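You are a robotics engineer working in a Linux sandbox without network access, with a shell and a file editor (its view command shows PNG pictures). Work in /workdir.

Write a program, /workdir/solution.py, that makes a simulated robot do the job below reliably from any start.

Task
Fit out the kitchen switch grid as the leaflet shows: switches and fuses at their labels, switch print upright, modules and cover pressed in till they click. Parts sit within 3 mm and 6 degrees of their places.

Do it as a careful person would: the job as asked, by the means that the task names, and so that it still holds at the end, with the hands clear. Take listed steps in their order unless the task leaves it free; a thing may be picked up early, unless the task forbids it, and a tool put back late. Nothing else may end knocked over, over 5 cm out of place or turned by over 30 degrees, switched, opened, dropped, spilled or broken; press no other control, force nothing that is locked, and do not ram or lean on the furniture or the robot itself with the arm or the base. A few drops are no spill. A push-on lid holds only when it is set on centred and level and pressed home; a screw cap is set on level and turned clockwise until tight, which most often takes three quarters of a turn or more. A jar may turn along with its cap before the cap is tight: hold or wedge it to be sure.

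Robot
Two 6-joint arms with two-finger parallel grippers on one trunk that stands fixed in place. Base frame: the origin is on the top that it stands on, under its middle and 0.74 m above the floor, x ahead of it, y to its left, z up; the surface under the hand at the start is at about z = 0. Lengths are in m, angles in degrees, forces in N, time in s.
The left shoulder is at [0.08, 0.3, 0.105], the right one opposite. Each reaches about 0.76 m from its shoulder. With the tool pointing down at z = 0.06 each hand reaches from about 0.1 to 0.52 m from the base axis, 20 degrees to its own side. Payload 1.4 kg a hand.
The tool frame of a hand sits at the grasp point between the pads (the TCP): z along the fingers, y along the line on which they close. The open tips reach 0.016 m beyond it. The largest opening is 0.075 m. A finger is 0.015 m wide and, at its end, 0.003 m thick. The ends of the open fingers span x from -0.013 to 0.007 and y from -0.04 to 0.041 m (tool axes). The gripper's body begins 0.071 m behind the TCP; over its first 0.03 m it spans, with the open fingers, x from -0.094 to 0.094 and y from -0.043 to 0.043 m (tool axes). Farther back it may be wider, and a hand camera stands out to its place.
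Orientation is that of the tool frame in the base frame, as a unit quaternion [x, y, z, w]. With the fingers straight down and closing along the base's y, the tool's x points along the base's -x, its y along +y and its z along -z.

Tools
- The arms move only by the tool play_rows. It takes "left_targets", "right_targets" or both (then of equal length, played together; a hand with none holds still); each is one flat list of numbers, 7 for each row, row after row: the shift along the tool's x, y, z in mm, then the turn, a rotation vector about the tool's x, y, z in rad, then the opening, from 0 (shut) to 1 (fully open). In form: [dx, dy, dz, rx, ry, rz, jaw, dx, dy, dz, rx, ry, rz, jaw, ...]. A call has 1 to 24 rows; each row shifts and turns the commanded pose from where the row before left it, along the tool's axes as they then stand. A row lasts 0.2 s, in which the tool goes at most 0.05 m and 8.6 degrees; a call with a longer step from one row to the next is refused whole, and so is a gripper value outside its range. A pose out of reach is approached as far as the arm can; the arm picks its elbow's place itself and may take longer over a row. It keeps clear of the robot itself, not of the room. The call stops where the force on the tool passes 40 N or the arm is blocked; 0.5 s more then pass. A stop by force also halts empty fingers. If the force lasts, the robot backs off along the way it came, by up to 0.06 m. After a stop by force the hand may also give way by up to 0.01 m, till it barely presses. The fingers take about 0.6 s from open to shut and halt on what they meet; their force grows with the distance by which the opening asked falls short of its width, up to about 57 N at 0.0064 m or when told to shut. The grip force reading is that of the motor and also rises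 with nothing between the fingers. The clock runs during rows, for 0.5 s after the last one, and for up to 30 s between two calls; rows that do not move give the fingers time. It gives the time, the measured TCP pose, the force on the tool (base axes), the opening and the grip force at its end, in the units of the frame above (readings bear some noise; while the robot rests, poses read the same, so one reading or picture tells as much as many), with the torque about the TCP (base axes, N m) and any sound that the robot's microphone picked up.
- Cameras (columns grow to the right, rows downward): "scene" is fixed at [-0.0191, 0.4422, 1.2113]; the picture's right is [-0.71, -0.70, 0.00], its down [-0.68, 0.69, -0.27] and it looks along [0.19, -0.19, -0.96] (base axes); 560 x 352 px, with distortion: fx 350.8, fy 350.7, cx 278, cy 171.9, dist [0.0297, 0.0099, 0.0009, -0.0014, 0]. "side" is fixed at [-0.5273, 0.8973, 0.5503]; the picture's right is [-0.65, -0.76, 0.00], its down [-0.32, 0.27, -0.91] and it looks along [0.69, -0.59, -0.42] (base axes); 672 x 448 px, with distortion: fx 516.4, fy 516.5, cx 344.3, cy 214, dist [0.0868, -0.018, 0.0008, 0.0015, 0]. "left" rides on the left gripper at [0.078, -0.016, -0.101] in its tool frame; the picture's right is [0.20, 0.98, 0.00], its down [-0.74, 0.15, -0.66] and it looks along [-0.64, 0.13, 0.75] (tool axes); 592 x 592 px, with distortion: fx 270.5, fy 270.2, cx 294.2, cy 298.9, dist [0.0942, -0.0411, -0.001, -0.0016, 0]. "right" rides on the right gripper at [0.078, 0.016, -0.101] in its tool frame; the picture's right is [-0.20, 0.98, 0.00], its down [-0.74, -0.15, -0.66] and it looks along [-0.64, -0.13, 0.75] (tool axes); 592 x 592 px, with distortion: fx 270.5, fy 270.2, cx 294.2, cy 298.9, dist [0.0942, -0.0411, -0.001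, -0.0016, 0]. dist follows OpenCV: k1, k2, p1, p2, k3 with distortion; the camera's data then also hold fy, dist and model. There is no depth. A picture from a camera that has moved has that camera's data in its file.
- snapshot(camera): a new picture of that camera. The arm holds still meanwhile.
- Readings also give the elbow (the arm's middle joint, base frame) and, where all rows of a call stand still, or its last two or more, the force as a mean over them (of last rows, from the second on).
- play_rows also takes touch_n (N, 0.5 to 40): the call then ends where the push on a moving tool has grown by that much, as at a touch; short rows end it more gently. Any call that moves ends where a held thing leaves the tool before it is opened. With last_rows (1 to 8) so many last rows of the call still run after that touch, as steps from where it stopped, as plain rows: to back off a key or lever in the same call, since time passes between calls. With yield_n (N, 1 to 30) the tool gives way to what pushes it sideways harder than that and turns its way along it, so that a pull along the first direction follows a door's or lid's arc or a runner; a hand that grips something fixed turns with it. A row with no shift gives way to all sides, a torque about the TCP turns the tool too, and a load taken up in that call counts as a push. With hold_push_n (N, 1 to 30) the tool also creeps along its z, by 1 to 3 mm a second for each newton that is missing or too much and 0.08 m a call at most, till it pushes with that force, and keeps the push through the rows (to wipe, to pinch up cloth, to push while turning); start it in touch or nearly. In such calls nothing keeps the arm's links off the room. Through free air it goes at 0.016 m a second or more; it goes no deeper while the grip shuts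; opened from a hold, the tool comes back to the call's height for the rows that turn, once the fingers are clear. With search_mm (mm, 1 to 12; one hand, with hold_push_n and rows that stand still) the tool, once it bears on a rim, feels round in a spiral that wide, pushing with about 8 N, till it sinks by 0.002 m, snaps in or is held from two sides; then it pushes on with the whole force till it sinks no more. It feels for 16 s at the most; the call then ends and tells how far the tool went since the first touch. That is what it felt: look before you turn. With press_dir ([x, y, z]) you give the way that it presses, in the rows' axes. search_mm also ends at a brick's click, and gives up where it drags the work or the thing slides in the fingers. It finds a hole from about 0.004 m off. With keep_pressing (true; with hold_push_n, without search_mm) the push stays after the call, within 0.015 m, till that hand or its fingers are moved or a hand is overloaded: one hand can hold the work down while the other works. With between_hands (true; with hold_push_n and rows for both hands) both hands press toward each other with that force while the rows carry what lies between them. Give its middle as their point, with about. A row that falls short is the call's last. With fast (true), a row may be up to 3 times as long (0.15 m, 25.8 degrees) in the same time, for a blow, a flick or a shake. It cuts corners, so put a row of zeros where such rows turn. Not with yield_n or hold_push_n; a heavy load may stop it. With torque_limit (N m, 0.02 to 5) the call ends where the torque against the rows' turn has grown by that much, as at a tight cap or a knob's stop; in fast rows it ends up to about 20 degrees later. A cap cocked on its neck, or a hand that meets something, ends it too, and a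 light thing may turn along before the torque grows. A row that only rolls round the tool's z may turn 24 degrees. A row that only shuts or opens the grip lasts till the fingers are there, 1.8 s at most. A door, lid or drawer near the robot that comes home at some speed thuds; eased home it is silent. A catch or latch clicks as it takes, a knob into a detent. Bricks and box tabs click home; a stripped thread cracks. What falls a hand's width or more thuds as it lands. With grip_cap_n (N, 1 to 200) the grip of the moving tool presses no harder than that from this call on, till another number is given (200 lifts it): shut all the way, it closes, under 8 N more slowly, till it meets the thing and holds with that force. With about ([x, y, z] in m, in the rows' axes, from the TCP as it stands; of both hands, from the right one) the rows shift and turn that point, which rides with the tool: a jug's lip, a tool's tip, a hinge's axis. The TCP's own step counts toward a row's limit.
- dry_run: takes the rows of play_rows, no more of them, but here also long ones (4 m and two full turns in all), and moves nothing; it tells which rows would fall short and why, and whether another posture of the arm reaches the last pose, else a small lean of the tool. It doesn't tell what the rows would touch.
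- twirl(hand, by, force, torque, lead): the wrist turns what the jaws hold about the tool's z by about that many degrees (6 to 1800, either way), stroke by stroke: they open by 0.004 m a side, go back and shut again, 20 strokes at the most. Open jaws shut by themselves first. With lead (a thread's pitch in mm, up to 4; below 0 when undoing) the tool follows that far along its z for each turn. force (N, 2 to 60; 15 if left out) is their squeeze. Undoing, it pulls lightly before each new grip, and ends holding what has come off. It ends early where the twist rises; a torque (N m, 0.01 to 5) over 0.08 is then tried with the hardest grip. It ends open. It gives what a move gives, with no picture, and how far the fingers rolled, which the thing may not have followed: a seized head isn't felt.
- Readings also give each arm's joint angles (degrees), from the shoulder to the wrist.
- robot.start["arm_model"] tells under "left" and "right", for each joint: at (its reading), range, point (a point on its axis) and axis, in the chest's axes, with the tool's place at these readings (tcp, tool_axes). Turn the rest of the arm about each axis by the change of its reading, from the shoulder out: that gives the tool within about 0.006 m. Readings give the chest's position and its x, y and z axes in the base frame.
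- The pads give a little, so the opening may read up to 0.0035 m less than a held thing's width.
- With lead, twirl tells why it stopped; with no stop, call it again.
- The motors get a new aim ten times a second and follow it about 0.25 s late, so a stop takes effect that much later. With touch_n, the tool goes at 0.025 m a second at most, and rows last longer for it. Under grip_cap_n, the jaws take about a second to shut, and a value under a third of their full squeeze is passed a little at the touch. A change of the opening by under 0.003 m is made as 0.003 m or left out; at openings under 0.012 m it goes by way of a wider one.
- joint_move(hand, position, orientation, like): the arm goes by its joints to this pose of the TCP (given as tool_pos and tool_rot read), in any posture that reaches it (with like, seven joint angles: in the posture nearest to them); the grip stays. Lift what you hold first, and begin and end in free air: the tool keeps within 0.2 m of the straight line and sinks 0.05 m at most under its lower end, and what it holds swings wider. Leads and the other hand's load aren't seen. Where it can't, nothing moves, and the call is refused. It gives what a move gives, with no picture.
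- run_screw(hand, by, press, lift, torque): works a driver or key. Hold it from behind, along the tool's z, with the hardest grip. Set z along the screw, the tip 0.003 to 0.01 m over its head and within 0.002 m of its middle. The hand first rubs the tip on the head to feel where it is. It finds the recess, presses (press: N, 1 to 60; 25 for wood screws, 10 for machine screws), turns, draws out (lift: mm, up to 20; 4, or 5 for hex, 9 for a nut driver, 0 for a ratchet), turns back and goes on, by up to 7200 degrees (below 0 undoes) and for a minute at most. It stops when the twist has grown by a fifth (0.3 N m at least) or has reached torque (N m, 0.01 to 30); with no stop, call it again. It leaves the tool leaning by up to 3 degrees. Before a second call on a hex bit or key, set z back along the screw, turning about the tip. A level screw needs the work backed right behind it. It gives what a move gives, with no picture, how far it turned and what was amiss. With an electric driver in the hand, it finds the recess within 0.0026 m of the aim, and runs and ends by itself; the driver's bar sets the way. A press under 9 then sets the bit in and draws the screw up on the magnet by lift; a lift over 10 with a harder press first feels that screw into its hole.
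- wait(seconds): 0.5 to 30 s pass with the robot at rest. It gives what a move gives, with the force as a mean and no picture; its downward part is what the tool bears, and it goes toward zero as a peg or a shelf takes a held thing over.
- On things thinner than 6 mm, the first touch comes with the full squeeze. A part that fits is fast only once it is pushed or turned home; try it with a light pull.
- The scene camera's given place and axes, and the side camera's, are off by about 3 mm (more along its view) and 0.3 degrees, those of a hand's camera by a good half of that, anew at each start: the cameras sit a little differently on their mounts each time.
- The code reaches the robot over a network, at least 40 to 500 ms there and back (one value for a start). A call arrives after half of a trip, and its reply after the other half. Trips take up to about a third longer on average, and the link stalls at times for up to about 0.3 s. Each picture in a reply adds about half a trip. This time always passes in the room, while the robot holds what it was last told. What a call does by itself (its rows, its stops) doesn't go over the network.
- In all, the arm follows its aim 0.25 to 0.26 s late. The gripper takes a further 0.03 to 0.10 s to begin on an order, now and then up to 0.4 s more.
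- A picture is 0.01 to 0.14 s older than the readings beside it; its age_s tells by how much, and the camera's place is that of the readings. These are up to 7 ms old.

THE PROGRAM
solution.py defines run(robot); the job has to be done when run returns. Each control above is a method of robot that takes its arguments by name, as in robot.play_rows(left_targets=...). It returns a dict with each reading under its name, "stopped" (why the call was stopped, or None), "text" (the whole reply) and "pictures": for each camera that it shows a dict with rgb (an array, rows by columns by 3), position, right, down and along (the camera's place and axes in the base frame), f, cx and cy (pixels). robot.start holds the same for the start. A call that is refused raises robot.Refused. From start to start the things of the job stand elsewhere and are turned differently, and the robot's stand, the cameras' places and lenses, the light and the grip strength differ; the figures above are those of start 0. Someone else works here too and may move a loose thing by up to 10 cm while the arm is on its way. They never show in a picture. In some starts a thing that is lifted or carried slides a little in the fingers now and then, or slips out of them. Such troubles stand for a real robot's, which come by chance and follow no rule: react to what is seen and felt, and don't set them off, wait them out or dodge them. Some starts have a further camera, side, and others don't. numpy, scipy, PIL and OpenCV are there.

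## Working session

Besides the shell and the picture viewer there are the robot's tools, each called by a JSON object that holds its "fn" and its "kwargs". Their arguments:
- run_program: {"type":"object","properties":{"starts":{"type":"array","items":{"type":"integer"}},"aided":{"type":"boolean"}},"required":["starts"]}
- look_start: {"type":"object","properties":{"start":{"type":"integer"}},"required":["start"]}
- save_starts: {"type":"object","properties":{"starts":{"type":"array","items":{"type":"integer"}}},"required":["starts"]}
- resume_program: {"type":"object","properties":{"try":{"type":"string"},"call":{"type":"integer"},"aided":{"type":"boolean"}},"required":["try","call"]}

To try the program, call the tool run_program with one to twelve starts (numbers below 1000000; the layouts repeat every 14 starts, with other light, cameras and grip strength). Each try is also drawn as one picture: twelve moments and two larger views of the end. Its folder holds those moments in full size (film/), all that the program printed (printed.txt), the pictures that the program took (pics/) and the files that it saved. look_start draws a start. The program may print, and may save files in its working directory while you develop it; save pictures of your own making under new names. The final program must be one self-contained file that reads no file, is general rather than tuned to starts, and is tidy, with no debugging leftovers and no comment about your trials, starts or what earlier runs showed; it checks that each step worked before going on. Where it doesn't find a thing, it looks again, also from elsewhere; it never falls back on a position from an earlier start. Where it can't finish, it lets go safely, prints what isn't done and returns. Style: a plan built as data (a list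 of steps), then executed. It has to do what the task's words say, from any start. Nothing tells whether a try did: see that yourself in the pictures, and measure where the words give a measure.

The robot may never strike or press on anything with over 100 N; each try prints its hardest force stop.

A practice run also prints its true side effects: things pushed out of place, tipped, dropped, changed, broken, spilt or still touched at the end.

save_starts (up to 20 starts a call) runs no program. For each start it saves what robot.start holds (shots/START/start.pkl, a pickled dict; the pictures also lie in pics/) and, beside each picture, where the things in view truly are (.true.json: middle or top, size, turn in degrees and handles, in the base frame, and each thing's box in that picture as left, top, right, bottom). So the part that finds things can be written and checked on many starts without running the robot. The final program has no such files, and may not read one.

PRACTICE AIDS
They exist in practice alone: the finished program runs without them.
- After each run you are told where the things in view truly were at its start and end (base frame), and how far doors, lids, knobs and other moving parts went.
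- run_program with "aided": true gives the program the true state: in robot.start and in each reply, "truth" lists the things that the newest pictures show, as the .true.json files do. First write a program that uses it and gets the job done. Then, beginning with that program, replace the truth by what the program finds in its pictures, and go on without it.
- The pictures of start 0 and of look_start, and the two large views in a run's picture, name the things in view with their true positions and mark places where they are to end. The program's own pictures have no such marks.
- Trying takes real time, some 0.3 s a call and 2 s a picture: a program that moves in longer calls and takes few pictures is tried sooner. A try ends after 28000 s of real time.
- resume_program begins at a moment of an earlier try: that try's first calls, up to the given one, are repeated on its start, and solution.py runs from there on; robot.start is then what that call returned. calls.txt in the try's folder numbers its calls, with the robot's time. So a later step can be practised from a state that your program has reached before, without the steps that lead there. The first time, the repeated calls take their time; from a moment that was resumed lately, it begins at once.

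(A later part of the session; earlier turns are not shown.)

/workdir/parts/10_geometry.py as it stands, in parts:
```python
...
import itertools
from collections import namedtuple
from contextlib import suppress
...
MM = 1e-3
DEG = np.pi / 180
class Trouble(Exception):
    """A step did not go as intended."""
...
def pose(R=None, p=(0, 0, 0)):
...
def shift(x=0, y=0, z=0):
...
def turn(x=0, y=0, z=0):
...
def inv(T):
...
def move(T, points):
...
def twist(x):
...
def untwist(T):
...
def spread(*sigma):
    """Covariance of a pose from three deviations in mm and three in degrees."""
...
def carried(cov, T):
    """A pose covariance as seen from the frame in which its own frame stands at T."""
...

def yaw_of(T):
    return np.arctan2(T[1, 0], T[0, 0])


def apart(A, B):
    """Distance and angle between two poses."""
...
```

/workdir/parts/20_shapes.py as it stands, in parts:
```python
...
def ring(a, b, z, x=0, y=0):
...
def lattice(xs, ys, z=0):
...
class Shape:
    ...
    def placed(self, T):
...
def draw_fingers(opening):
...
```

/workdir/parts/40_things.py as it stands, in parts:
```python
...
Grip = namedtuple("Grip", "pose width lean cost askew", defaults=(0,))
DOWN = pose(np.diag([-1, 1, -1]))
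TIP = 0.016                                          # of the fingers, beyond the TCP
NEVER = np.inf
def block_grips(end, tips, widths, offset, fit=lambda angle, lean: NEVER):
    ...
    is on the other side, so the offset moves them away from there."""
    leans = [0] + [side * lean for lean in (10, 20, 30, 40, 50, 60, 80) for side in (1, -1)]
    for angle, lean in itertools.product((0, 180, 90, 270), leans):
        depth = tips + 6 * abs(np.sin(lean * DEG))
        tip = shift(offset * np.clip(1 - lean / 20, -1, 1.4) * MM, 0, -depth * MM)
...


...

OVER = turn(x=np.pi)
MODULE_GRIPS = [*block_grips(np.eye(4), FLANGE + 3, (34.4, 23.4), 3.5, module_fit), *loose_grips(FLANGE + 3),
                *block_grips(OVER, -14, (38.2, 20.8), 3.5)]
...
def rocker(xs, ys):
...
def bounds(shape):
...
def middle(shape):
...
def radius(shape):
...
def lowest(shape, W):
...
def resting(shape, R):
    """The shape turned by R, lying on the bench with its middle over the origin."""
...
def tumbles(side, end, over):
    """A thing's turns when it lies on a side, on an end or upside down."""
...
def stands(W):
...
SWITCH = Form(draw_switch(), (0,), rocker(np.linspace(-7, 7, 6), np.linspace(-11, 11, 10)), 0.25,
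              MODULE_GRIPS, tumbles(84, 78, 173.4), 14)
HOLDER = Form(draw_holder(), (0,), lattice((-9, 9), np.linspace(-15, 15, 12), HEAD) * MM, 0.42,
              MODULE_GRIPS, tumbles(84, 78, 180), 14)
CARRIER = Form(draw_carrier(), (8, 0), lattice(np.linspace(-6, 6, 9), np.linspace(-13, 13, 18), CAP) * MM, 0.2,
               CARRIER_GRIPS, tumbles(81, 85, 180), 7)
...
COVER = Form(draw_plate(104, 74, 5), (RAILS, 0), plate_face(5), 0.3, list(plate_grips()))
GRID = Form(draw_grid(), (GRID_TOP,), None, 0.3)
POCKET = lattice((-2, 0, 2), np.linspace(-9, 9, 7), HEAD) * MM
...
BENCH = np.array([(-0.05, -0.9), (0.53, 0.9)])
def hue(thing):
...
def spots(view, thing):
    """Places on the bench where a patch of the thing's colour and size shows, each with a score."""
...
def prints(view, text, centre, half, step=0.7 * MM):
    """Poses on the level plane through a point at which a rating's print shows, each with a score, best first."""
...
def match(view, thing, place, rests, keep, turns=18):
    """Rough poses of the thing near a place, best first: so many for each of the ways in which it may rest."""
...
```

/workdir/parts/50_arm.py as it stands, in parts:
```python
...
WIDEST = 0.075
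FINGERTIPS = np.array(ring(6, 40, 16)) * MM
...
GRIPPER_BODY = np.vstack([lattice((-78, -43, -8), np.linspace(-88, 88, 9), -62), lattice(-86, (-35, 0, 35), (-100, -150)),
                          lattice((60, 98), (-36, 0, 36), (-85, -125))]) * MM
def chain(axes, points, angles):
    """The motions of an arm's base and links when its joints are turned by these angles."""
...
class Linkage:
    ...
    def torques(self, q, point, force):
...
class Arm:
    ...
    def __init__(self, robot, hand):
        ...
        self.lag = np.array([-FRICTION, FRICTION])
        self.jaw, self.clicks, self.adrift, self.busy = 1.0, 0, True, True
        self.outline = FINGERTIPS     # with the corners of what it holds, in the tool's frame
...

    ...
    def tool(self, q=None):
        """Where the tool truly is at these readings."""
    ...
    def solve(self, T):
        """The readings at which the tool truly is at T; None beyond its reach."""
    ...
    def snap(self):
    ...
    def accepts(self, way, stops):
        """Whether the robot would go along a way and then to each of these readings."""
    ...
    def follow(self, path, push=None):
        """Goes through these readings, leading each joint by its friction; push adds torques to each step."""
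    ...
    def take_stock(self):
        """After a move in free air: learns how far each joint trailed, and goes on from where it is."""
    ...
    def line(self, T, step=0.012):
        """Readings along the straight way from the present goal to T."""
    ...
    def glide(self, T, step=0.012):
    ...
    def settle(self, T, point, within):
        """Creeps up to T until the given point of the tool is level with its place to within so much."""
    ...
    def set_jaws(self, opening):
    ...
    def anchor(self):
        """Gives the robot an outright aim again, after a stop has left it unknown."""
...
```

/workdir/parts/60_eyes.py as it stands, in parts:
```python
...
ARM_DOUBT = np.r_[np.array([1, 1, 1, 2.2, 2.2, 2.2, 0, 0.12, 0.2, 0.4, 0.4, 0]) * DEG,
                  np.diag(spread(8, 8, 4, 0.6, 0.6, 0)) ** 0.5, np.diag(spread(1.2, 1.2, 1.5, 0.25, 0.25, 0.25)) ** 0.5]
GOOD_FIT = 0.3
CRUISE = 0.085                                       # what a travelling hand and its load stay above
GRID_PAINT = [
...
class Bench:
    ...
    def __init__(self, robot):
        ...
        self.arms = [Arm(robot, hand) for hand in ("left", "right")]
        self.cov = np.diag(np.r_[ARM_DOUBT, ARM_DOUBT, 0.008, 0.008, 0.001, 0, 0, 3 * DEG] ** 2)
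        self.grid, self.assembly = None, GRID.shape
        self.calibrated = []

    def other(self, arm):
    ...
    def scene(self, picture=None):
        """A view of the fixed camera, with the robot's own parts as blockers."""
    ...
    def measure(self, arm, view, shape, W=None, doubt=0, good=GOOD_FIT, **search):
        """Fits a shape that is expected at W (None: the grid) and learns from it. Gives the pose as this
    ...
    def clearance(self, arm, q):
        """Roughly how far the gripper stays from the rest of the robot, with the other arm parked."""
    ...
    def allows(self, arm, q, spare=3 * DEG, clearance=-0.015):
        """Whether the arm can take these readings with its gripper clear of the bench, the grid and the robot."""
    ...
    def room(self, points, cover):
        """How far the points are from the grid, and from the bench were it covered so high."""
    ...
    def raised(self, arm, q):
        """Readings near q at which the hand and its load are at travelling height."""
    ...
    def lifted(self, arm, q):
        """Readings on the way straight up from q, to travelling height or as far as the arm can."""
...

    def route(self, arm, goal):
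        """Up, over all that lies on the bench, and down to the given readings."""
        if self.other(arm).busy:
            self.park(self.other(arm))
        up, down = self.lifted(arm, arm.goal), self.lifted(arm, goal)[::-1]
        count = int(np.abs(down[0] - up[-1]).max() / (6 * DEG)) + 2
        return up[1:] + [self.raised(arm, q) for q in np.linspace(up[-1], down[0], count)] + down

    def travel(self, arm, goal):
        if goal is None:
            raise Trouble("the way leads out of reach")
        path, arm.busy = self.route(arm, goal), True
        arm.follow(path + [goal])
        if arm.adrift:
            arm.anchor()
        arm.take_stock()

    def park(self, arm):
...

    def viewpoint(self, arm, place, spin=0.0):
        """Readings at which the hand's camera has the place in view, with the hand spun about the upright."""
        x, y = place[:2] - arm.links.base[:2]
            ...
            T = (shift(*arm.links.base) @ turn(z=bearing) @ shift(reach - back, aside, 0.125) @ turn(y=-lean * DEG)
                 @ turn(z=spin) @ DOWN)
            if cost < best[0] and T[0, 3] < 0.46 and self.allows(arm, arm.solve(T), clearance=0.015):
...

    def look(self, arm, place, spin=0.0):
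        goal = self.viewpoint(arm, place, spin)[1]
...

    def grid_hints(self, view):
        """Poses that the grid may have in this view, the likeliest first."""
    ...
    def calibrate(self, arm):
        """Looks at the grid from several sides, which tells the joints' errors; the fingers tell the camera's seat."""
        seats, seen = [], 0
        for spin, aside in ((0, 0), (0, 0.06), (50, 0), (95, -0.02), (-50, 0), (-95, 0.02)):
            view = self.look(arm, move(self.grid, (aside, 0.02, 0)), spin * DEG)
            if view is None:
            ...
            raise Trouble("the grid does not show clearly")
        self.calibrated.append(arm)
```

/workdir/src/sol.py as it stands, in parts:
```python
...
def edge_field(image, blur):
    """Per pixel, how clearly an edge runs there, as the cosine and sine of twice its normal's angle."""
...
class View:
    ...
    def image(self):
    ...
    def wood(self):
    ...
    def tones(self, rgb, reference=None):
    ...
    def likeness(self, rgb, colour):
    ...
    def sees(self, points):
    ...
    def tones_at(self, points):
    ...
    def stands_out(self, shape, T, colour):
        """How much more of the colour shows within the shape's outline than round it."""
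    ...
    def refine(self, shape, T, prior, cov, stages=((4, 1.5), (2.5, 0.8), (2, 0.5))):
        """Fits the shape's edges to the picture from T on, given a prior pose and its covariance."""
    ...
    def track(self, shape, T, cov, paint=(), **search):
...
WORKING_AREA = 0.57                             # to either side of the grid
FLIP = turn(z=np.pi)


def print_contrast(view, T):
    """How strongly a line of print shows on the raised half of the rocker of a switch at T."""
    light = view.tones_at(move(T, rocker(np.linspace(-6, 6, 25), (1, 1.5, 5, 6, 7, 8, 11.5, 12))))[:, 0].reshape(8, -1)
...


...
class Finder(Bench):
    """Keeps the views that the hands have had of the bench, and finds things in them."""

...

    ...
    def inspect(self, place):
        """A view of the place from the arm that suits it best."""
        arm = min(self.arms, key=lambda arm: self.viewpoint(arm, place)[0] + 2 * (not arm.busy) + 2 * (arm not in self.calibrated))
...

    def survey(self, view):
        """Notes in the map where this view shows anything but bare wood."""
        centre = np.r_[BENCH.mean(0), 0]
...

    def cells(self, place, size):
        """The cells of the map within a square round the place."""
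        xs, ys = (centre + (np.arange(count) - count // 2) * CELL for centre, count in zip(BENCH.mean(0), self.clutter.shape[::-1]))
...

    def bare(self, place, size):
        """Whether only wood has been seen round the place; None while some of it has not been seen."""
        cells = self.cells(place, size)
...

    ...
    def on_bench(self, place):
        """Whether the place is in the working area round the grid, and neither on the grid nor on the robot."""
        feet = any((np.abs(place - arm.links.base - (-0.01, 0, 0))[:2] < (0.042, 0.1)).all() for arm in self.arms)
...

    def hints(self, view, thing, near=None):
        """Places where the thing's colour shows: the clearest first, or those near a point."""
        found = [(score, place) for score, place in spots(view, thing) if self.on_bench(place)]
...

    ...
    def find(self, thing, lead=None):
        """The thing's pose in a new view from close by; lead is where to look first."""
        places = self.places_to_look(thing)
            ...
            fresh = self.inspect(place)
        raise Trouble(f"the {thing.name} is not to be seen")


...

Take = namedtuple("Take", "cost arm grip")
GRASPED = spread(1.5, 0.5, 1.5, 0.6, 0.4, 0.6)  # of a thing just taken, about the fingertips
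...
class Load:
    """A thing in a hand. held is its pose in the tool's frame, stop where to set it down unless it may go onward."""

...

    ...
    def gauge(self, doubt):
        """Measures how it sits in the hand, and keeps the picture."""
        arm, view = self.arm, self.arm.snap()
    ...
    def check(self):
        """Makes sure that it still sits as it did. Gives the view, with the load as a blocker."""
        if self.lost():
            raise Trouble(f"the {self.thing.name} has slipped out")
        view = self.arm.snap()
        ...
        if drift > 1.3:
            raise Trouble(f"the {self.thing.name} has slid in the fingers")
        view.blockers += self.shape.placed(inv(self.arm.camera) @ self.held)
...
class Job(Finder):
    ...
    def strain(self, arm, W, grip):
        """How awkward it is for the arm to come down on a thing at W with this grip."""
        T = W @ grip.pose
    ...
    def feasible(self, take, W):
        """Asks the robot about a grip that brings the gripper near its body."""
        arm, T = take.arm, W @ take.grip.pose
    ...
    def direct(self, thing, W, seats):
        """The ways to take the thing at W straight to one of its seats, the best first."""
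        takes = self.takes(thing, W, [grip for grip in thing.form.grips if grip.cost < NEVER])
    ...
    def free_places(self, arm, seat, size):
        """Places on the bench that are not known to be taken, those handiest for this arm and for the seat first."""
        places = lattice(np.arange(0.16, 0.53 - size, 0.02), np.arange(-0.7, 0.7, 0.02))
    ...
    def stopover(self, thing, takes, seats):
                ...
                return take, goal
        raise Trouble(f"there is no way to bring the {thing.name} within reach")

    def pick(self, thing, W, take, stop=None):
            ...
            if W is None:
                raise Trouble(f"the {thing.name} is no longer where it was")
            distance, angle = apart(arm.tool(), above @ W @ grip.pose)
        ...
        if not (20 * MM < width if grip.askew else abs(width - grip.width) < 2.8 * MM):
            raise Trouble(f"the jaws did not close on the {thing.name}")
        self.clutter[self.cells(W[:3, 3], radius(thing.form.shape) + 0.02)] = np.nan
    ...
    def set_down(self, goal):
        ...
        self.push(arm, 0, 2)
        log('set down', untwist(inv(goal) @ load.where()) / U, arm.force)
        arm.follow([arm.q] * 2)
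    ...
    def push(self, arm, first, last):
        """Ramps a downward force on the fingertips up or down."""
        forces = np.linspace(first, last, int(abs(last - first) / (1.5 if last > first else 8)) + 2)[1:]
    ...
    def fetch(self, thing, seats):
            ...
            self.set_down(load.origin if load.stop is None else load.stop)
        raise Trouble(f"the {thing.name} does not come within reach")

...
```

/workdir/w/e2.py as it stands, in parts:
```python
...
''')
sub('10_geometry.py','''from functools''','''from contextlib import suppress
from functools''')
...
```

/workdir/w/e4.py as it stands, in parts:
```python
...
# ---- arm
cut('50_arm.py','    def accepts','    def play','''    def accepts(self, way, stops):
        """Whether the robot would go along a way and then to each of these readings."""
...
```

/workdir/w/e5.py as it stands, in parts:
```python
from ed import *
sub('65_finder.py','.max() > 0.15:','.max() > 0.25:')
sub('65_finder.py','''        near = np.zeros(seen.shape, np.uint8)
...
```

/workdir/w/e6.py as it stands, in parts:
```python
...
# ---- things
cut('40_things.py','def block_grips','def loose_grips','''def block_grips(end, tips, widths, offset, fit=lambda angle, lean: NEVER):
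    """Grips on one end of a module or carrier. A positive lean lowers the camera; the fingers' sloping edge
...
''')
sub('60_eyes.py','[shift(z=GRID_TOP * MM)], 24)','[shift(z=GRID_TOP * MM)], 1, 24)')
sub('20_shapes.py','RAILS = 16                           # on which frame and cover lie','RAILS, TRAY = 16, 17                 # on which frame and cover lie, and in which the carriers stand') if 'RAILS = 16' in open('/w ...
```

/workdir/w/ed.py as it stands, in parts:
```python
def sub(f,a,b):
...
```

```bash
cd /workdir/w && python - <<'E'
from ed import *
sub('40_things.py','''    leans = [0] + [side * lean for lean in (10, 20, 30, 40, 50, 60, 80) for side in (1, -1)]
    for angle, lean in itertools.product((0, 180, 90, 270), leans):
''','''    for angle, lean in itertools.product((0, 180, 90, 270), (0, 10, -10, 20, -20, 30, -30, 40, -40, 50, -50, 60, 80)):
''')
sub('10_geometry.py','''def yaw_of(T):''','''def level(cov, W):
    """A pose covariance along the base's axes, in the frame of a thing at W."""
    return carried(cov, pose(W[:3, :3].T))


def swing(a, b):
    """The least turn that takes one direction to another."""
    axis = np.cross(a, b)
    return turn(*axis / (np.linalg.norm(axis) + 1e-12) * np.arctan2(np.linalg.norm(axis), np.dot(a, b)))


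def about(point, R):
    return shift(*point) @ R @ inv(shift(*point))


def distance_across(a, b):
    return np.linalg.norm(np.subtract(a, b)[:2])


def yaw_of(T):''')
E
cat > ../parts/65_finder.py <<'E'
# ---------------------------------------------------------------- finding the loose things

ON_BENCH = spread(3, 3, 1.2, 0.15, 0.15, 6)
CELL = 0.004                                    # of the map of the bench
WORKING_AREA = 0.57                             # to either side of the grid
SURE_UNMARKED = 0.44                            # the least score of a sure fit where no print or pocket backs it
FLIP = turn(z=np.pi)
UP = (0, 0, 1)

Sighting = namedtuple("Sighting", "view W place sure")


def print_contrast(view, T):
    """How strongly a line of print shows on the raised half of the rocker of a switch at T."""
    lines = rocker(np.linspace(-6, 6, 25), (1, 1.5, 5, 6, 7, 8, 11.5, 12))
    light = view.tones_at(move(T, lines))[:, 0].reshape(8, -1)
    ink = light[2:6] - light[[0, 1, 6, 7]].mean(0)
    return abs(ink.mean()) + ink.std()


def as_printed(view, form, T):
    """Of a standing switch's two poses that look alike but for the print, the one that the print tells."""
    if form is SWITCH and stands(view.T @ T):
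        return max((T, T @ FLIP), key=lambda T: print_contrast(view, T))
    return T


def darker_half(tones):
    """The typical tone of a surface, without its print and glints."""
    return np.median(tones[np.argsort(tones[:, 0])[:len(tones) // 2 + 1]], 0)


def genuine(view, thing, T):
    """Whether what was fitted at T has the thing's own marks: its colour, and a pocket or print on its top."""
    form = thing.form
    face, covered = move(T, form.face), view.outline(form.shape, T, -1) > 0
    seen = view.sees(face)
    if seen.mean() < 0.6 or not covered.any():
        return False
    outline = view.stands_out(form.shape, T, hue(thing))
    if form is CARRIER:
        redness = darker_half(view.tones(view.image[covered]))[1]
        log('  genuine', view.n, thing.name, (view.T @ T)[:3, 3], outline, redness)
        return thing.colour == ("red" if redness > 0.4 else "brown" if redness > 0.03 else "black")
    if not stands(view.T @ T):
        return outline > 0.45
    brightness = darker_half(view.tones_at(face[seen]))[0]
    pocket, rim = (np.median(view.tones_at(move(T, points))[:, 0]) for points in (POCKET, HOLDER.face))
    hollow = pocket - rim < -0.55
    if form is SWITCH:
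        ink = print_contrast(view, T)
        shade = hue(thing) != "plain" or (ink - brightness > 0.95) == (thing.colour == "black")
        return outline > 0.5 and not hollow and ink > 0.14 and shade
    if form is HOLDER:
        return outline > 0.1 and hollow and brightness > -0.4
    return outline > 0.35 and (brightness < -0.25) == (thing.colour == "black")


def squared(form, W):
    """The pose nearest to W in which the thing can rest on a level surface."""
    swings = [swing(W[:3, :3] @ R[2, :3], UP) for R in [np.eye(4), *form.tumbles]]
    return about(move(W, middle(form.shape)), max(swings, key=np.trace)) @ W


def depth_doubt(T, sigma):
    """The covariance of a pose T in a camera's frame whose distance alone is in doubt."""
    ray = np.r_[inv(T)[:3, 3] / np.linalg.norm(T[:3, 3]), 0, 0, 0] * sigma
    return np.outer(ray, ray)


class Finder(Bench):
    """Keeps the views that the hands have had of the bench, and finds things in them."""

    def __init__(self, robot):
        super().__init__(robot)
        self.views = []
        self.upset = False      # whether things may have fallen over
        self.losses = {}        # where each kind of thing has left a hand
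        self.misses = Counter()
        self.xs, self.ys = (c + np.arange(-round(h / CELL), round(h / CELL) + 1) * CELL
                            for c, h in zip(BENCH.mean(0), np.ptp(BENCH, axis=0) / 2))
        self.clutter = np.full((len(self.ys), len(self.xs)), np.nan)

    def look(self, arm, place, spin=0):
        view = super().look(arm, place, spin)
        if view is not None:
            view.arm, view.place, view.spin, view.spent, view.sightings = arm, place, spin, [], {}
            self.views.append(view)
            self.survey(view)
        return view

    def inspect(self, place, spin=0):
        """A view of the place from the arm that suits it best."""
        arm = min(self.arms, key=lambda arm: self.viewpoint(arm, place)[0] + 2 * (not arm.busy) + 2 * (not arm.calibrated))
        if self.viewpoint(arm, place)[1] is None:
            return None
        self.calibrate(arm)
        return self.look(arm, place, spin) or self.look(arm, place)

    def survey(self, view):
        """Notes in the map where this view shows anything but bare wood."""
        flat, seen = view.plan(np.r_[BENCH.mean(0), 0], np.ptp(BENCH, axis=0) / 2, CELL)
        foreign = (view.likeness(flat, "wood") < 0.02) | (np.linalg.norm(edge_field(flat, 1), axis=2) > 0.9)
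        seen = cv2.erode(np.uint8(seen & self.cells(view.place, 0.17)), np.ones((5, 5))) > 0
        self.clutter[seen] = foreign[seen]

    def cells(self, place, size):
        """The cells of the map within a square round the place."""
        return np.outer(np.abs(self.ys - place[1]) < size, np.abs(self.xs - place[0]) < size)

    def bare(self, place, size):
        """Whether only wood has been seen round the place; None while some of it has not been seen."""
        cells = self.cells(place, size)
        if cv2.blur(np.nan_to_num(self.clutter) * cells, (9, 9)).max() > 0.25:
            return False
        return None if np.isnan(self.clutter[cells]).mean() > 0.15 else True

    def crowding(self, points):
        """How many of the points may be in touch with something that stands on the bench."""
        x, y, z = points.T
        taken = self.clutter[np.searchsorted(self.ys[:-1], y), np.searchsorted(self.xs[:-1], x)]
        return np.nan_to_num(taken, nan=0.2) @ np.clip((0.046 - z) / 0.01, 0, 1)

    def on_grid(self, place):
        return (np.abs(move(inv(self.grid), place)[:2]) < (0.1, 0.07)).all()

    def on_bench(self, place):
        """Whether the place is in the working area round the grid, and neither on the grid nor on the robot."""
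        feet = any((np.abs(place - arm.links.base - (-0.01, 0, 0))[:2] < (0.042, 0.1)).all() for arm in self.arms)
        return (abs(place[1] - self.grid[1, 3]) < WORKING_AREA and np.linalg.norm(place[:2]) > 0.05
                and not feet and not self.on_grid(place))

    def hints(self, view, thing, near=None):
        """Places where the thing's colour shows: the clearest first, or those near a point."""
        found = [(score, place) for score, place in spots(view, thing) if self.on_bench(place)]
        if near is None:
            return [place for _, place in found]
        found = [(distance_across(place, near) - 0.1 * score, place) for score, place in found]
        return [place for distance, place in sorted(found, key=lambda spot: spot[0]) if distance < 0.25]

    def recognise(self, view, thing, guesses, least, loose=False):
        """The sighting that the best fit from these rough poses makes, if that is the thing."""
        form, fits = thing.form, []
        for W in guesses:
            T = as_printed(view, form, inv(view.T) @ W)
            fit = view.refine(form.shape, T, T, level(ON_BENCH + spread(0, 0, 2, 1, 1, 0), W) + depth_doubt(T, 0.008 * loose))
            fits.append((fit.score + 0.05 * stands(W), fit))
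        best = max(fits, key=lambda option: option[0])[1] if fits else None
        if best is None or best.score < min(least, 0.36):
            return None
        T = as_printed(view, form, best.T)
        if not genuine(view, thing, T):
            return None
        W = squared(form, view.T @ T)
        log('  sighted', view.n, thing.name, move(W, middle(form.shape)) / MM, round(np.arccos(W[2, 2].clip(-1, 1)) / DEG), best.score)
        return Sighting(view, W, move(W, middle(form.shape)), best.score > least)

    def standing(self, view, thing):
        """Sightings of such things upright."""
        rests = [shift(z=height * MM) for height in thing.form.supports]
        if thing.rating:
            eye = view.T[:3, 3]
            for score, P in prints(view, thing.rating, np.r_[view.place[:2], 0.034], 0.25):
                if score > 0.67 and not self.on_grid(P[:3, 3]):
                    along = [(eye[2] - rest[2, 3] - CAP * MM) / (eye[2] - P[2, 3]) for rest in rests]
                    feet = [(eye + (P[:3, 3] - eye) * s) * (1, 1, 0) for s in along]
                    guesses = [pose(P[:3, :3], foot) @ rest for foot, rest in zip(feet, rests)]
                    yield self.recognise(view, thing, guesses, thing.form.sure)
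        else:
            for place in self.hints(view, thing, view.place)[:10]:
                guesses = [find.W for find in match(view, thing, place, rests, 3) if find.colour > 0.15]
                yield self.recognise(view, thing, guesses, thing.form.sure)

    def any_way_up(self, view, thing, place, least):
        """The sighting of such a thing at a place, however it may have come to lie."""
        shape = thing.form.shape
        rests = [shift(z=height * MM) @ resting(shape, R) for height in (0, TRAY) for R in [np.eye(4), *thing.form.tumbles]]
        guesses = [find.W for find in match(view, thing, place, rests, 2) if find.colour > 0.1]
        return self.recognise(view, thing, guesses, least, loose=True)

    def fallen(self, view, thing):
        for place in self.hints(view, thing, view.place)[:5]:
            yield self.any_way_up(view, thing, place, SURE_UNMARKED)

    def sightings(self, thing):
        """Those of such things that may still be there: upright ones first, and new and central ones."""
        for method, views in ((self.standing, self.views), (self.fallen, self.views[-3:] if self.upset else [])):
            for view in views[::-1]:
                key = thing.name, method.__name__
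                if key not in view.sightings:
                    view.T = view.arm.tool(view.q) @ view.arm.camera
                    view.sightings[key] = sorted(filter(None, method(view, thing)),
                                                 key=lambda each: distance_across(each.place, view.place))
                    view.fields.clear()
                for each in view.sightings[key]:
                    if all(distance_across(each.place, place) > 0.02 for place in view.spent):
                        yield each

    def forget(self, place):
        for view in self.views:
            view.spent.append(place)

    def scene_hints(self, thing):
        for arm in self.arms:
            if arm.busy and self.upset:
                self.park(arm)
        yield from self.hints(self.scene(), thing)[:4 + 2 * self.misses[thing.name]]

    def places_to_look(self, thing):
        """Where it was lost, what the fixed camera hints at and the whole bench; doubtful sightings in between."""
        sweep = [np.array([x, self.grid[1, 3] + y, 0.02]) for y in (-0.18, 0.18, -0.36, 0.36, 0, -0.52, 0.52)
                 for x in (0.14, 0.38)]
        sweep.sort(key=lambda place: max([0] + [k for k, view in enumerate(self.views)
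                                                if distance_across(view.place, place) < 0.1]))
        places, visited = itertools.chain(self.losses.get(thing.name, ()), self.scene_hints(thing), sweep), []
        while True:
            options = itertools.chain((each.place for each in self.sightings(thing)), places)
            visited.append(next((place for place in options
                                 if all(distance_across(place, other) > 0.03 for other in visited)), None))
            if visited[-1] is None:
                return
            yield visited[-1]

    def second_look(self, thing, first):
        """Checks a sighting from another side, which also tells its height and whether it lies askew."""
        form, W = thing.form, first.W
        depth = depth_doubt(inv(first.view.T) @ W, 0.012)
        doubts = [carried(level(doubt, W), shift(*middle(form.shape))) + depth
                  for doubt in (spread(1.5, 1.5, 1, 0.3, 0.3, 4), spread(3, 3, 2, 12, 12, 6))]
        for spin in (80, -80, 40, -40):
            view = self.look(first.view.arm, first.view.place, first.view.spin + spin)
            if view is None:
                continue
            fit = view.track(form.shape, inv(view.T) @ W, doubts[0])
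            found = squared(form, view.T @ fit.T)
            height = lowest(form.shape, found)
            drop = min((support * MM - height for support in (*form.supports, TRAY)), key=abs)
            found = shift(z=drop * (abs(drop) < 0.004)) @ found
            if self.upset:
                askew = view.track(form.shape, inv(view.T) @ W, doubts[1])
                log('  askew', askew.score, untwist(inv(W) @ view.T @ askew.T) / U)
                if askew.score > fit.score + 0.08:
                    fit, found = askew, view.T @ askew.T
            log('  second', view.n, fit.score, height / MM, untwist(inv(W) @ found) / U)
            if fit.score > (0.28 if stands(W) else 0.38):
                return found
        return None

    def confirm(self, thing, sighting):
        """The pose of a thing that was sighted in the middle of the newest view; None if it does not hold."""
        if self.upset:
            least = thing.form.sure if stands(sighting.W) else SURE_UNMARKED
            again = self.any_way_up(sighting.view, thing, sighting.place, least)
            if again is not None and again.sure and not stands(again.W):
                sighting = again
        elif thing.form is not CARRIER:
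            view = sighting.view
            return self.measure(view.arm, view, thing.form.shape, sighting.W, ON_BENCH, good=0.2)
        return self.second_look(thing, sighting)

    def find(self, thing, lead=None):
        """The thing's pose in a new view from close by; lead is where to look first."""
        places, refuted = self.places_to_look(thing), []
        spin = (0, 40, -40, 80, -80)[self.misses[thing.name] % 5]
        fresh = None if lead is None else self.inspect(lead, spin)
        for _ in range(45):
            best = next((each for each in self.sightings(thing)
                         if each.sure and all(distance_across(each.place, place) > 0.02 for place in refuted)), None)
            if best is None:
                place = next(places, None)
                if place is None:
                    break
                fresh = self.inspect(place, spin)
            elif best.view is fresh and distance_across(best.place, fresh.place) < 0.04:
                W = self.confirm(thing, best)
                if W is not None:
                    return W
                refuted.append(best.place)
            else:
                self.forget(best.place)
                fresh = self.inspect(best.place, spin)
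        self.misses[thing.name] += 1
        raise Trouble(f"the {thing.name} is not to be seen")


E
python - <<'E'
from ed import *
sub('10_geometry.py','from collections import namedtuple','from collections import Counter, namedtuple')
sub('60_eyes.py','''        self.grid, self.assembly = None, GRID.shape
        self.calibrated = []
''','''        self.grid, self.assembly, self.main = None, GRID.shape, None
''')
sub('50_arm.py','self.jaw, self.clicks, self.adrift, self.busy = 1.0, 0, True, True','self.jaw, self.clicks = 1.0, 0\n        self.adrift, self.busy, self.calibrated = True, True, False')
sub('60_eyes.py','def viewpoint(self, arm, place, spin=0.0):','def viewpoint(self, arm, place, spin=0):')
sub('60_eyes.py','with the hand spun about the upright."""','with the hand spun by so many degrees."""')
sub('60_eyes.py','@ turn(z=spin) @ DOWN)','@ turn(z=spin * DEG) @ DOWN)')
sub('60_eyes.py','def look(self, arm, place, spin=0.0):','def look(self, arm, place, spin=0):')
sub('60_eyes.py','(aside, 0.02, 0)), spin * DEG)','(aside, 0.02, 0)), spin)')
sub('60_eyes.py','''        seats, seen = [], 0
''','''        if arm.calibrated:
            return
        seats, seen = [], 0
''')
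sub('60_eyes.py','''        self.calibrated.append(arm)
''','''        arm.calibrated = True

    def find_grid(self):
        """Tries the places at which the fixed camera seems to show the grid, till a hand's camera confirms one."""
        for W in self.grid_hints(self.scene(None if self.main else self.robot.start["pictures"]["scene"]))[:2]:
            self.grid, self.cov = W if np.sin(yaw_of(W)) < 0 else W @ FLIP, FIRST_DOUBT.copy()
            self.main = min(self.arms, key=lambda arm: np.linalg.norm(arm.links.base - W[:3, 3]))
            self.main.errors = np.zeros(24)
            with suppress(Trouble):
                return self.calibrate(self.main)
        for arm in self.arms if self.main else ():
            self.park(arm)
        raise Trouble("the grid is not to be seen")
''')
sub('60_eyes.py','''        self.cov = np.diag(np.r_[ARM_DOUBT, ARM_DOUBT, 0.008, 0.008, 0.001, 0, 0, 3 * DEG] ** 2)
''','''        self.cov = FIRST_DOUBT.copy()
''')
sub('60_eyes.py','GOOD_FIT = 0.3\n','FIRST_DOUBT = np.diag(np.r_[ARM_DOUBT, ARM_DOUBT, 0.008, 0.008, 0.001, 0, 0, 3 * DEG] ** 2)\nGOOD_FIT = 0.3\n')
sub('65_finder.py','FLIP = turn(z=np.pi)\nUP = (0, 0, 1)\n','')
sub('40_things.py','DOWN = pose(np.diag([-1, 1, -1]))\n','DOWN, FLIP, OVER = turn(y=np.pi), turn(z=np.pi), turn(x=np.pi)\nUP = np.array([0, 0, 1])\n')
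sub('40_things.py','OVER = turn(x=np.pi)\nMODULE','MODULE')
cut('60_eyes.py','    def route(self','    def travel(self','''    def route(self, arm, goal):
        """Up, over all that lies on the bench, round the robot's column and down to the given readings."""
        if self.other(arm).busy:
            self.park(self.other(arm))
        up, down = self.lifted(arm, arm.goal), self.lifted(arm, goal)[::-1]
        start, end = up[-1], down[0]
        ways = []
        for corner in ((start + end) / 2, np.r_[end[0], start[1:]], np.r_[start[0], end[1:]]):
            way = [self.raised(arm, q) for a, b in ((start, corner), (corner, end))
                   for q in np.linspace(a, b, int(np.abs(b - a).max() / (6 * DEG)) + 2)[1:]]
            ways.append((min(0.01, *(self.clearance(arm, q) for q in way)), way))
            if ways[-1][0] == 0.01:
                break
        return up[1:] + max(ways, key=lambda option: option[0])[1] + down

''')
E
cat > ../parts/70_job.py <<'E'
# ---------------------------------------------------------------- handling the things

Take = namedtuple("Take", "cost arm grip")
GRASPED = spread(1.5, 0.5, 1.5, 0.6, 0.4, 0.6)  # of a thing just taken, about the fingertips
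SLID = spread(4, 0.5, 4, 0.7, 9, 0.7)           # and of one that has moved between them
AT_TIPS = shift(z=TIP)
APPROACH = 0.032
GAPE = 0.009                                    # by which the open jaws are wider than the thing
FINGER_CORNERS = np.vstack(draw_fingers(MM).corners[:4])
U = (MM, MM, MM, DEG, DEG, DEG)


def eased(form, goal, grip):
    """Where to let go of a thing that is to rest at the goal: tipped so that the tool need lean less."""
    back = -(goal @ grip.pose)[:3, 2]
    lean = np.arccos(np.clip(back[2], -1, 1))
    tip = np.clip(lean - 32 * DEG, 0, (form.sway if stands(goal) else 30) * DEG)
    W = about(goal[:3, 3], twist(untwist(swing(back, UP)) * tip / max(lean, DEG))) @ goal
    return shift(z=-lowest(form.shape, W)) @ W


class Load:
    """A thing in a hand. held is its pose in the tool's frame, stop where to set it down unless it may go onward."""

    def __init__(self, thing, arm, held, origin, stop):
        self.thing, self.shape, self.arm, self.held = thing, thing.form.shape, arm, held
        self.origin, self.stop, self.onward = origin, stop, stop is None
        self.width, self.setbacks = arm.opening, 0
        self.view = self.mask = None

    def where(self):
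        return self.arm.tool() @ self.held

    def grip(self):
        return Grip(inv(self.held), self.width, 0, 0)

    def lost(self):
        return self.arm.opening < self.width / 2

    def gauge(self, doubt):
        """Measures how it sits in the hand, and keeps the picture."""
        arm, view = self.arm, self.arm.snap()
        fit = view.track(self.shape, inv(arm.camera) @ self.held, doubt)
        log('gauge', round(fit.score, 2), untwist(inv(AT_TIPS) @ arm.camera @ fit.T @ inv(self.held) @ AT_TIPS) / U, arm.opening)
        self.held, self.view = arm.camera @ fit.T, view
        self.mask = view.outline(self.shape, fit.T, 1) > view.outline(draw_fingers(arm.opening), inv(arm.camera), 3)
        arm.outline = np.vstack([FINGERTIPS, move(self.held, np.vstack(self.shape.corners))])

    def check(self):
        """Makes sure that it still sits as it did. Gives the view, with the load as a blocker."""
        if self.lost():
            raise Trouble(f"the {self.thing.name} has slipped out")
        view = self.arm.snap()
        drift = view.drift(self.view, self.mask)
        log('drift', drift)
        if drift > 1.3:
            raise Trouble(f"the {self.thing.name} has slid in the fingers")
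        view.blockers += self.shape.placed(inv(self.arm.camera) @ self.held)
        return view


class Handler(Finder):
    """Gets things into a hand, upright and within reach of their seats in the grid."""

    def __init__(self, robot):
        super().__init__(robot)
        self.load = None
        self.leads = {}     # where each kind of thing was last left

    def strain(self, arm, W, grip):
        """How awkward it is for the arm to come down on a thing at W with this grip."""
        T = W @ grip.pose
        if T[2, 2] > -0.6 or abs(T[2, 1]) > 0.5:
            return NEVER
        fingers = FINGER_CORNERS + np.sign(FINGER_CORNERS) * (0, grip.width / 2 + 0.005, 0)
        q = arm.solve(T)
        if (not self.allows(arm, q) or not self.allows(arm, arm.solve(shift(z=0.045) @ T))
                or self.room(move(T, fingers), -3 * MM).min() < 1.5 * MM):
            return NEVER
        reach = distance_across(T[:3, 3], arm.links.base)
        return (8 * (1 + T[2, 2]) + 10 * max(reach - 0.35, 0) + 10 * max(abs(q[5]) - 105 * DEG, 0)
                + 150 * max(0.02 - self.clearance(arm, q), 0) + 1.5 * self.crowding(move(T, GRIPPER_BODY)))

    def feasible(self, take, W):
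        """Asks the robot about a grip that brings the gripper near its body."""
        arm, T = take.arm, W @ take.grip.pose
        if self.clearance(arm, arm.solve(T)) > 0.03:
            return True
        arm.jaw = (take.grip.width + GAPE) / WIDEST
        stops = [arm.solve(shift(x, y, z) @ T) for z in (APPROACH, -0.003) for x, y, _ in ring(0.004, 0.004, 0)]
        return all(q is not None for q in stops) and arm.accepts(self.route(arm, stops[0]), stops)

    def takes(self, W, grips):
        """The ways to take up a thing at W, the best first."""
        takes = [Take(self.strain(arm, W, grip) + 0.5 * (not arm.busy) + 2 * (not arm.calibrated)
                      + 3 * (grip.askew > 0) + grip.askew / 20, arm, grip)
                 for arm in self.arms for grip in grips if stands(W) or not grip.askew]
        return sorted((take for take in takes if take.cost < NEVER), key=lambda take: take.cost)

    def direct(self, thing, W, seats):
        """The ways to take the thing at W straight to one of its seats, the best first."""
        takes = self.takes(W, [grip for grip in thing.form.grips if grip.cost < NEVER and stands(W)])
        takes = [Take(cost + grip.cost + 2 * min(self.strain(arm, self.grid @ seat, grip) for seat in seats), arm, grip)
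                 for cost, arm, grip in takes]
        return sorted((take for take in takes if take.cost < 12), key=lambda take: take.cost)

    def onward_cost(self, thing, W, seats):
        """Of taking the thing at W to a seat or, if it lies, of standing it up on the spot."""
        if stands(W):
            return min([NEVER] + [take.cost for take in self.direct(thing, W, seats)])
        upright = about(W[:3, 3], swing(W[:3, 2], UP)) @ W
        return 10 + min([NEVER] + [cost + self.strain(arm, eased(thing.form, upright, grip), grip)
                                   for cost, arm, grip in self.takes(W, thing.form.grips)])

    def free_places(self, arm, seat, size):
        """Places on the bench that are not known to be taken, those handiest for this arm and for the seat first."""
        places = lattice(np.arange(0.16, 0.53 - size, 0.02), np.arange(-0.7, 0.7, 0.02))
        strain = {each: np.abs(np.linalg.norm(places - each.links.base, axis=1) - 0.28) for each in self.arms}
        fitters = [each for each in self.arms
                   if each is self.main or distance_across((self.grid @ seat)[:3, 3], each.links.base) < 0.41]
        costs = (strain[arm] + 2 * np.min([strain[each] for each in fitters], 0)
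                 + 0.1 * np.linalg.norm(places - self.grid[:3, 3], axis=1))
        chosen = []
        for place in places[np.argsort(costs)]:
            if (self.on_bench(place) and (np.abs(move(inv(self.grid), place)[:2]) > np.add((0.125, 0.095), size)).any()
                    and all(distance_across(place, other) > 0.07 for other in chosen) and self.bare(place, size) is not False):
                chosen.append(place)
                yield place

    def best_stopover(self, thing, W, takes, seats, size):
        """The take and the pose in which to set the thing down that cost least, with the way onward."""
        form, options = thing.form, []
        rests = [resting(form.shape, R) for R in [np.eye(4), *(() if stands(W) else form.tumbles[:4])]]
        for place in itertools.islice(self.free_places(takes[0].arm, seats[0], size), 6):
            unseen = 0 if self.bare(place, size) else NEVER if self.load else 0.5
            for yaw, rest in itertools.product(np.arange(8) * np.pi / 4, rests):
                goal = shift(*place) @ turn(z=yaw) @ rest
                options.append(min(((unseen + take.cost + self.strain(take.arm, eased(form, goal, take.grip), take.grip),
                                     take, goal) for take in takes), key=lambda option: option[0]))
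        best = NEVER, None, None
        for cost, take, goal in sorted(options, key=lambda option: option[0]):
            if cost + 10 * (not stands(goal)) < best[0]:
                best = min(best, (cost + self.onward_cost(thing, goal, seats), take, goal), key=lambda option: option[0])
        log('relay', best[0], best[1] and (best[1].arm.hand, best[1].grip.lean, best[1].grip.width, best[2][:3, 3], best[2][:3, 2]))
        return best[1:]

    def stopover(self, thing, W, takes, seats):
        """With which of these takes to move the thing at W, and where to let go, so that it can go on to its seat."""
        size = max(0.04, 0.9 * radius(thing.form.shape))
        for _ in range(5 if takes else 0):
            take, goal = self.best_stopover(thing, W, takes, seats, size)
            if take is None:
                break
            if not self.load:
                self.inspect(goal[:3, 3])
            if self.bare(goal[:3, 3], size) is not False:
                return take, eased(thing.form, goal, take.grip)
        raise Trouble(f"there is no way to bring the {thing.name} within reach")

    def pick(self, thing, W, take, stop=None):
        """Takes the thing up from where it rests."""
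        (_, arm, grip), shape, above = take, thing.form.shape, shift(z=APPROACH)
        perched = apart(W, squared(thing.form, W))[1] > 3 * DEG
        self.calibrate(arm)
        arm.jaw = (grip.width + GAPE) / WIDEST
        self.travel(arm, arm.solve(above @ W @ grip.pose))
        for _ in range(3):
            W = self.measure(arm, arm.snap(), shape, W, level(ON_BENCH + perched * spread(0, 0, 1, 3, 3, 0), W), good=0.25)
            if W is None:
                raise Trouble(f"the {thing.name} is no longer where it was")
            distance, angle = apart(arm.tool(), above @ W @ grip.pose)
            log('pick', distance, angle / DEG)
            if distance < 0.008 and angle < 6 * DEG:
                break
            arm.glide(above @ W @ grip.pose)
        arm.glide(shift(z=0.02) @ W @ grip.pose)
        arm.glide(shift(z=0.002) @ W @ grip.pose)
        arm.settle(W @ grip.pose, (0, 0, TIP), 1.2 * MM)
        off = untwist(inv(arm.tool() @ AT_TIPS) @ W @ grip.pose @ AT_TIPS) * (1, 0, 1, 0, 1, 0)
        self.forget(move(W, middle(shape)))
        arm.set_jaws(0)
        arm.take_stock()
        log('opening', arm.opening, arm.force, off / U)
        width = arm.opening + 1.3 * MM
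        if not (20 * MM < width if grip.askew else abs(width - grip.width) < 2.8 * MM):
            raise Trouble(f"the jaws did not close on the {thing.name}")
        self.clutter[self.cells(W[:3, 3], radius(shape) + 0.02)] = np.nan
        self.load = load = Load(thing, arm, AT_TIPS @ twist(off) @ inv(grip.pose @ AT_TIPS), W, stop)
        turned = spread(4, 4, 0, 0, 0, 0.6 * grip.askew) * (grip.askew > 0)
        load.gauge(carried(SLID if perched else GRASPED, inv(load.held) @ AT_TIPS) + turned)
        arm.glide(above @ arm.tool())

    def let_go(self, arm, wider=GAPE):
        arm.set_jaws(arm.opening + wider)
        self.load, arm.outline = None, FINGERTIPS
        arm.take_stock()
        arm.glide(shift(z=APPROACH) @ arm.tool())

    def push(self, arm, first, last):
        """Ramps a downward force on the fingertips up or down."""
        forces = np.linspace(first, last, int(abs(last - first) / (1.5 if last > first else 8)) + 2)[1:]
        tips = move(arm.tool(), (0, 0, TIP))
        arm.follow([arm.goal] * len(forces), [arm.links.torques(arm.goal, tips, -force * UP) for force in forces])

    def set_down(self, goal):
        load, arm = self.load, self.load.arm
        home = goal @ inv(load.held)
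        self.travel(arm, arm.solve(shift(z=0.015) @ home))
        load.check()
        arm.settle(shift(z=0.005) @ home, load.held[:3, 3], 3 * MM)
        arm.follow(arm.line(shift(z=-0.003) @ home, 0.002))
        self.push(arm, 0, 2)
        log('set down', untwist(inv(goal) @ load.where()) / U, arm.force)
        arm.follow([arm.q] * 2)
        self.leads[load.thing.name] = move(goal, middle(load.shape))
        self.let_go(arm)

    def take_up(self, thing, seats):
        """Finds the thing and picks it up: for one of its seats if that can be done, else for a stopover."""
        W = self.find(thing, self.leads.pop(thing.name, None))
        self.leads[thing.name] = move(W, middle(thing.form.shape))
        take, stop = next((take for take in self.direct(thing, W, seats) if self.feasible(take, W)), None), None
        log(thing.name, W[:3, 3], yaw_of(W) / DEG, take and (take.arm.hand, take.cost, take.grip.lean), W[:3, 2])
        if take is None:
            takes = (take for take in self.takes(W, thing.form.grips)[:40] if self.feasible(take, W))
            take, stop = self.stopover(thing, W, list(itertools.islice(takes, 8 if stands(W) else 24)), seats)
        self.pick(thing, W, take, stop)
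        del self.leads[thing.name]

    def fetch(self, thing, seats):
        """Gets the thing into a hand that can take it to one of its seats, and gives that seat."""
        for _ in range(6):
            if self.load is None:
                self.take_up(thing, seats)
            load = self.load
            strain, k = min((self.strain(load.arm, self.grid @ seat, load.grip()), k) for k, seat in enumerate(seats))
            if load.onward and strain < NEVER:
                return seats[k]
            if load.stop is None and thing.form is CARRIER:
                load.stop = self.stopover(thing, load.origin, [Take(0, load.arm, load.grip())], seats)[1]
            self.set_down(load.origin if load.stop is None else load.stop)
        raise Trouble(f"the {thing.name} does not come within reach")

    def withdraw(self, arm):
        """Opens an empty hand and lifts it clear; where the robot will not go that way, it finds its own."""
        try:
            self.let_go(arm)
        except Trouble:
            arm.goal = self.raised(arm, arm.parked)
            arm.anchor()
            arm.take_stock()

    def recover(self):
        """After a trouble: notes where a load was lost, brings empty hands clear and measures anew how a load sits."""
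        self.upset, load = True, self.load
        if load and load.lost():
            self.losses[load.thing.name] = [load.where()[:3, 3] * (1, 1, 0), load.origin[:3, 3]]
            self.load = load = None
        for arm in self.arms:
            if arm.busy and not (load and load.arm is arm):
                self.withdraw(arm)
        if load:
            load.setbacks += 1
            load.onward &= load.setbacks < 2
            self.travel(load.arm, load.arm.solve(shift(z=0.05) @ load.origin @ inv(load.held)))
            load.gauge(carried(SLID, inv(load.held) @ AT_TIPS))


E
cat > ../parts/80_plan.py <<'E'
# ---------------------------------------------------------------- the job

HOVER = 0.026                                   # of a plate over the grid, with the fingers just clear of the carriers
HOPS = [(0, 0), (1.1, 0), (-1.1, 0), (0, 0.9), (0, -0.9)]   # mm off a slot, try after try

Step = namedtuple("Step", "words action arguments")
Laid = namedtuple("Laid", "arm q clicks")


class Job(Handler):
    def __init__(self, robot):
        super().__init__(robot)
        self.laid = None        # how the hand stood when it let go of a thing that is still to be pressed home

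    def press(self, arm, most):
        """Presses harder and harder until something clicks, and eases off."""
        force, clicks = 0, arm.clicks
        with suppress(Trouble):
            while arm.clicks == clicks and force < most:
                step = 10 if not force else 5 if arm.force[2] < 30 else 2.5
                self.push(arm, force, force + step)
                force += step
                log('    press', force, arm.tool()[:3, 3] / MM, arm.force, arm.clicks - clicks)
            self.push(arm, force, 0)

    def align(self, seat, height, within):
        """Brings the load so high over its seat, by sight. Gives the seat's pose as the arm sees it."""
        load, arm = self.load, self.load.arm
        for _ in range(6):
            grid = self.measure(arm, load.check(), self.assembly)
            if grid is None:
                raise Trouble("the grid does not show clearly")
            miss = untwist(inv(shift(z=height) @ grid @ seat) @ load.where())
            log('miss', miss / U)
            if np.abs(miss[:2]).max() < within and abs(miss[2]) < 3 * MM and np.abs(miss[3:]).max() < DEG:
                break
            goal = shift(z=height) @ grid @ seat @ inv(load.held)
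            if miss[2] > 0.008:
                arm.glide(shift(z=0.003) @ goal)
            arm.settle(goal, load.held[:3, 3], 0.7 * within)
        return grid @ seat

    def lower(self, W, height):
        """Lowers the load to so high over its seat at W. Gives the height that it has got to."""
        load, arm = self.load, self.load.arm
        arm.follow(arm.line(shift(z=height) @ W @ inv(load.held), 0.0025))
        log('   ', untwist(inv(W) @ load.where()) / U, arm.force, arm.clicks)
        return (inv(W) @ load.where())[2, 3]

    def insert(self, seat):
        """Pushes the load into its slot: a module till it clicks, a carrier till it is down."""
        load, arm, depth = self.load, self.load.arm, BODY * MM
        snaps = load.thing.form is not CARRIER
        self.travel(arm, arm.solve(shift(z=depth + 0.02) @ self.grid @ seat @ inv(load.held)))
        for x, y in HOPS:
            W, clicks = self.align(seat @ shift(x * MM, y * MM), depth + 0.003, 0.6 * MM), arm.clicks
            with suppress(Trouble):
                if self.lower(W, 0.009) < 0.014:
                    self.lower(W, 0)
                    if arm.clicks == clicks:
                        self.press(arm, 55 if snaps else 10)
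            log('   ', untwist(inv(W) @ load.where()) / U, arm.force, arm.clicks - clicks)
            if arm.clicks > clicks if snaps else (inv(W) @ load.where())[2, 3] < 0.004:
                return
            arm.glide(shift(z=depth + 0.005) @ W @ inv(load.held))
        raise Trouble(f"the {load.thing.name} does not go in")

    def seat_offset(self, arm, thing, seat, doubt):
        """Gives a seat's pose as the arm sees it, and how far from it the thing is seen to lie."""
        view, shape = arm.snap(), thing.form.shape
        fingers = view.blockers
        view.blockers = fingers + shape.placed(inv(view.T) @ self.grid @ seat)
        grid = self.measure(arm, view, self.assembly, good=0.25)
        if grid is None:
            raise Trouble("the grid does not show clearly")
        view.blockers = fingers + self.assembly.placed(inv(view.T) @ grid @ shift(z=-MM))
        T = inv(view.T) @ grid @ seat
        fit = view.track(shape, T @ shift(z=0.002), doubt)
        log('lies', round(fit.score, 2), untwist(inv(T) @ fit.T) / U)
        return grid @ seat, inv(T) @ fit.T if fit.score > GOOD_FIT else None

    def press_home(self, thing, seat):
        """Looks at what was just laid in its place, and presses it down with the shut fingers till it is home.
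        A plate that hangs on the modules is nudged on."""
        (arm, q, clicks), form = self.laid, thing.form
        top, pressed = bounds(form.shape)[1][2], form is CARRIER
        doubt = spread(0.4, 0.4, 4, 1, 1, 0.7) if form is CARRIER else spread(2, 2, 5, 4, 3, 1)
        attitude = pose(arm.tool(q)[:3, :3]) @ inv(AT_TIPS)
        for x in (0, 0, 0) if form is CARRIER else (0, 0, 0.04, -0.04, 0, 0.07, -0.07, 0):
            W, off = self.seat_offset(arm, thing, seat, doubt)
            if off is None:
                raise Trouble(f"the {thing.name} does not show in its place")
            hangs = move(off, form.face)[:, 2].max() > top + (0.003 if form is CARRIER else 0.005)
            if pressed and not hangs and (form is not COVER or arm.clicks > clicks):
                return
            home = shift(*move(W @ off, (x, 0, top))) @ attitude
            arm.set_jaws(0)
            arm.glide(shift(z=0.025) @ home)
            arm.settle(shift(z=0.02) @ home, (0, 0, TIP), 1.5 * MM)
            arm.follow(arm.line(home, 0.004))
            log('touch', untwist(inv(home) @ arm.tool()) / U, arm.force, hangs)
            for reach in (1.5, 3) if hangs and form is not CARRIER else ():
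                back = move(W, (x, 0, top)) - move(W @ off, (x, 0, top))
                arm.follow(arm.line(shift(*back[:2] * reach, -0.004) @ home, 0.001))
            self.press(arm, 55 if form is COVER and not hangs else 12)
            pressed = form is CARRIER or not hangs
            arm.glide(shift(z=0.045) @ home)
            if form is CARRIER and (inv(W) @ arm.tool())[2, 3] < 0:
                return
        raise Trouble(f"the {thing.name} does not go home")
E
```

```text
(no output)
```

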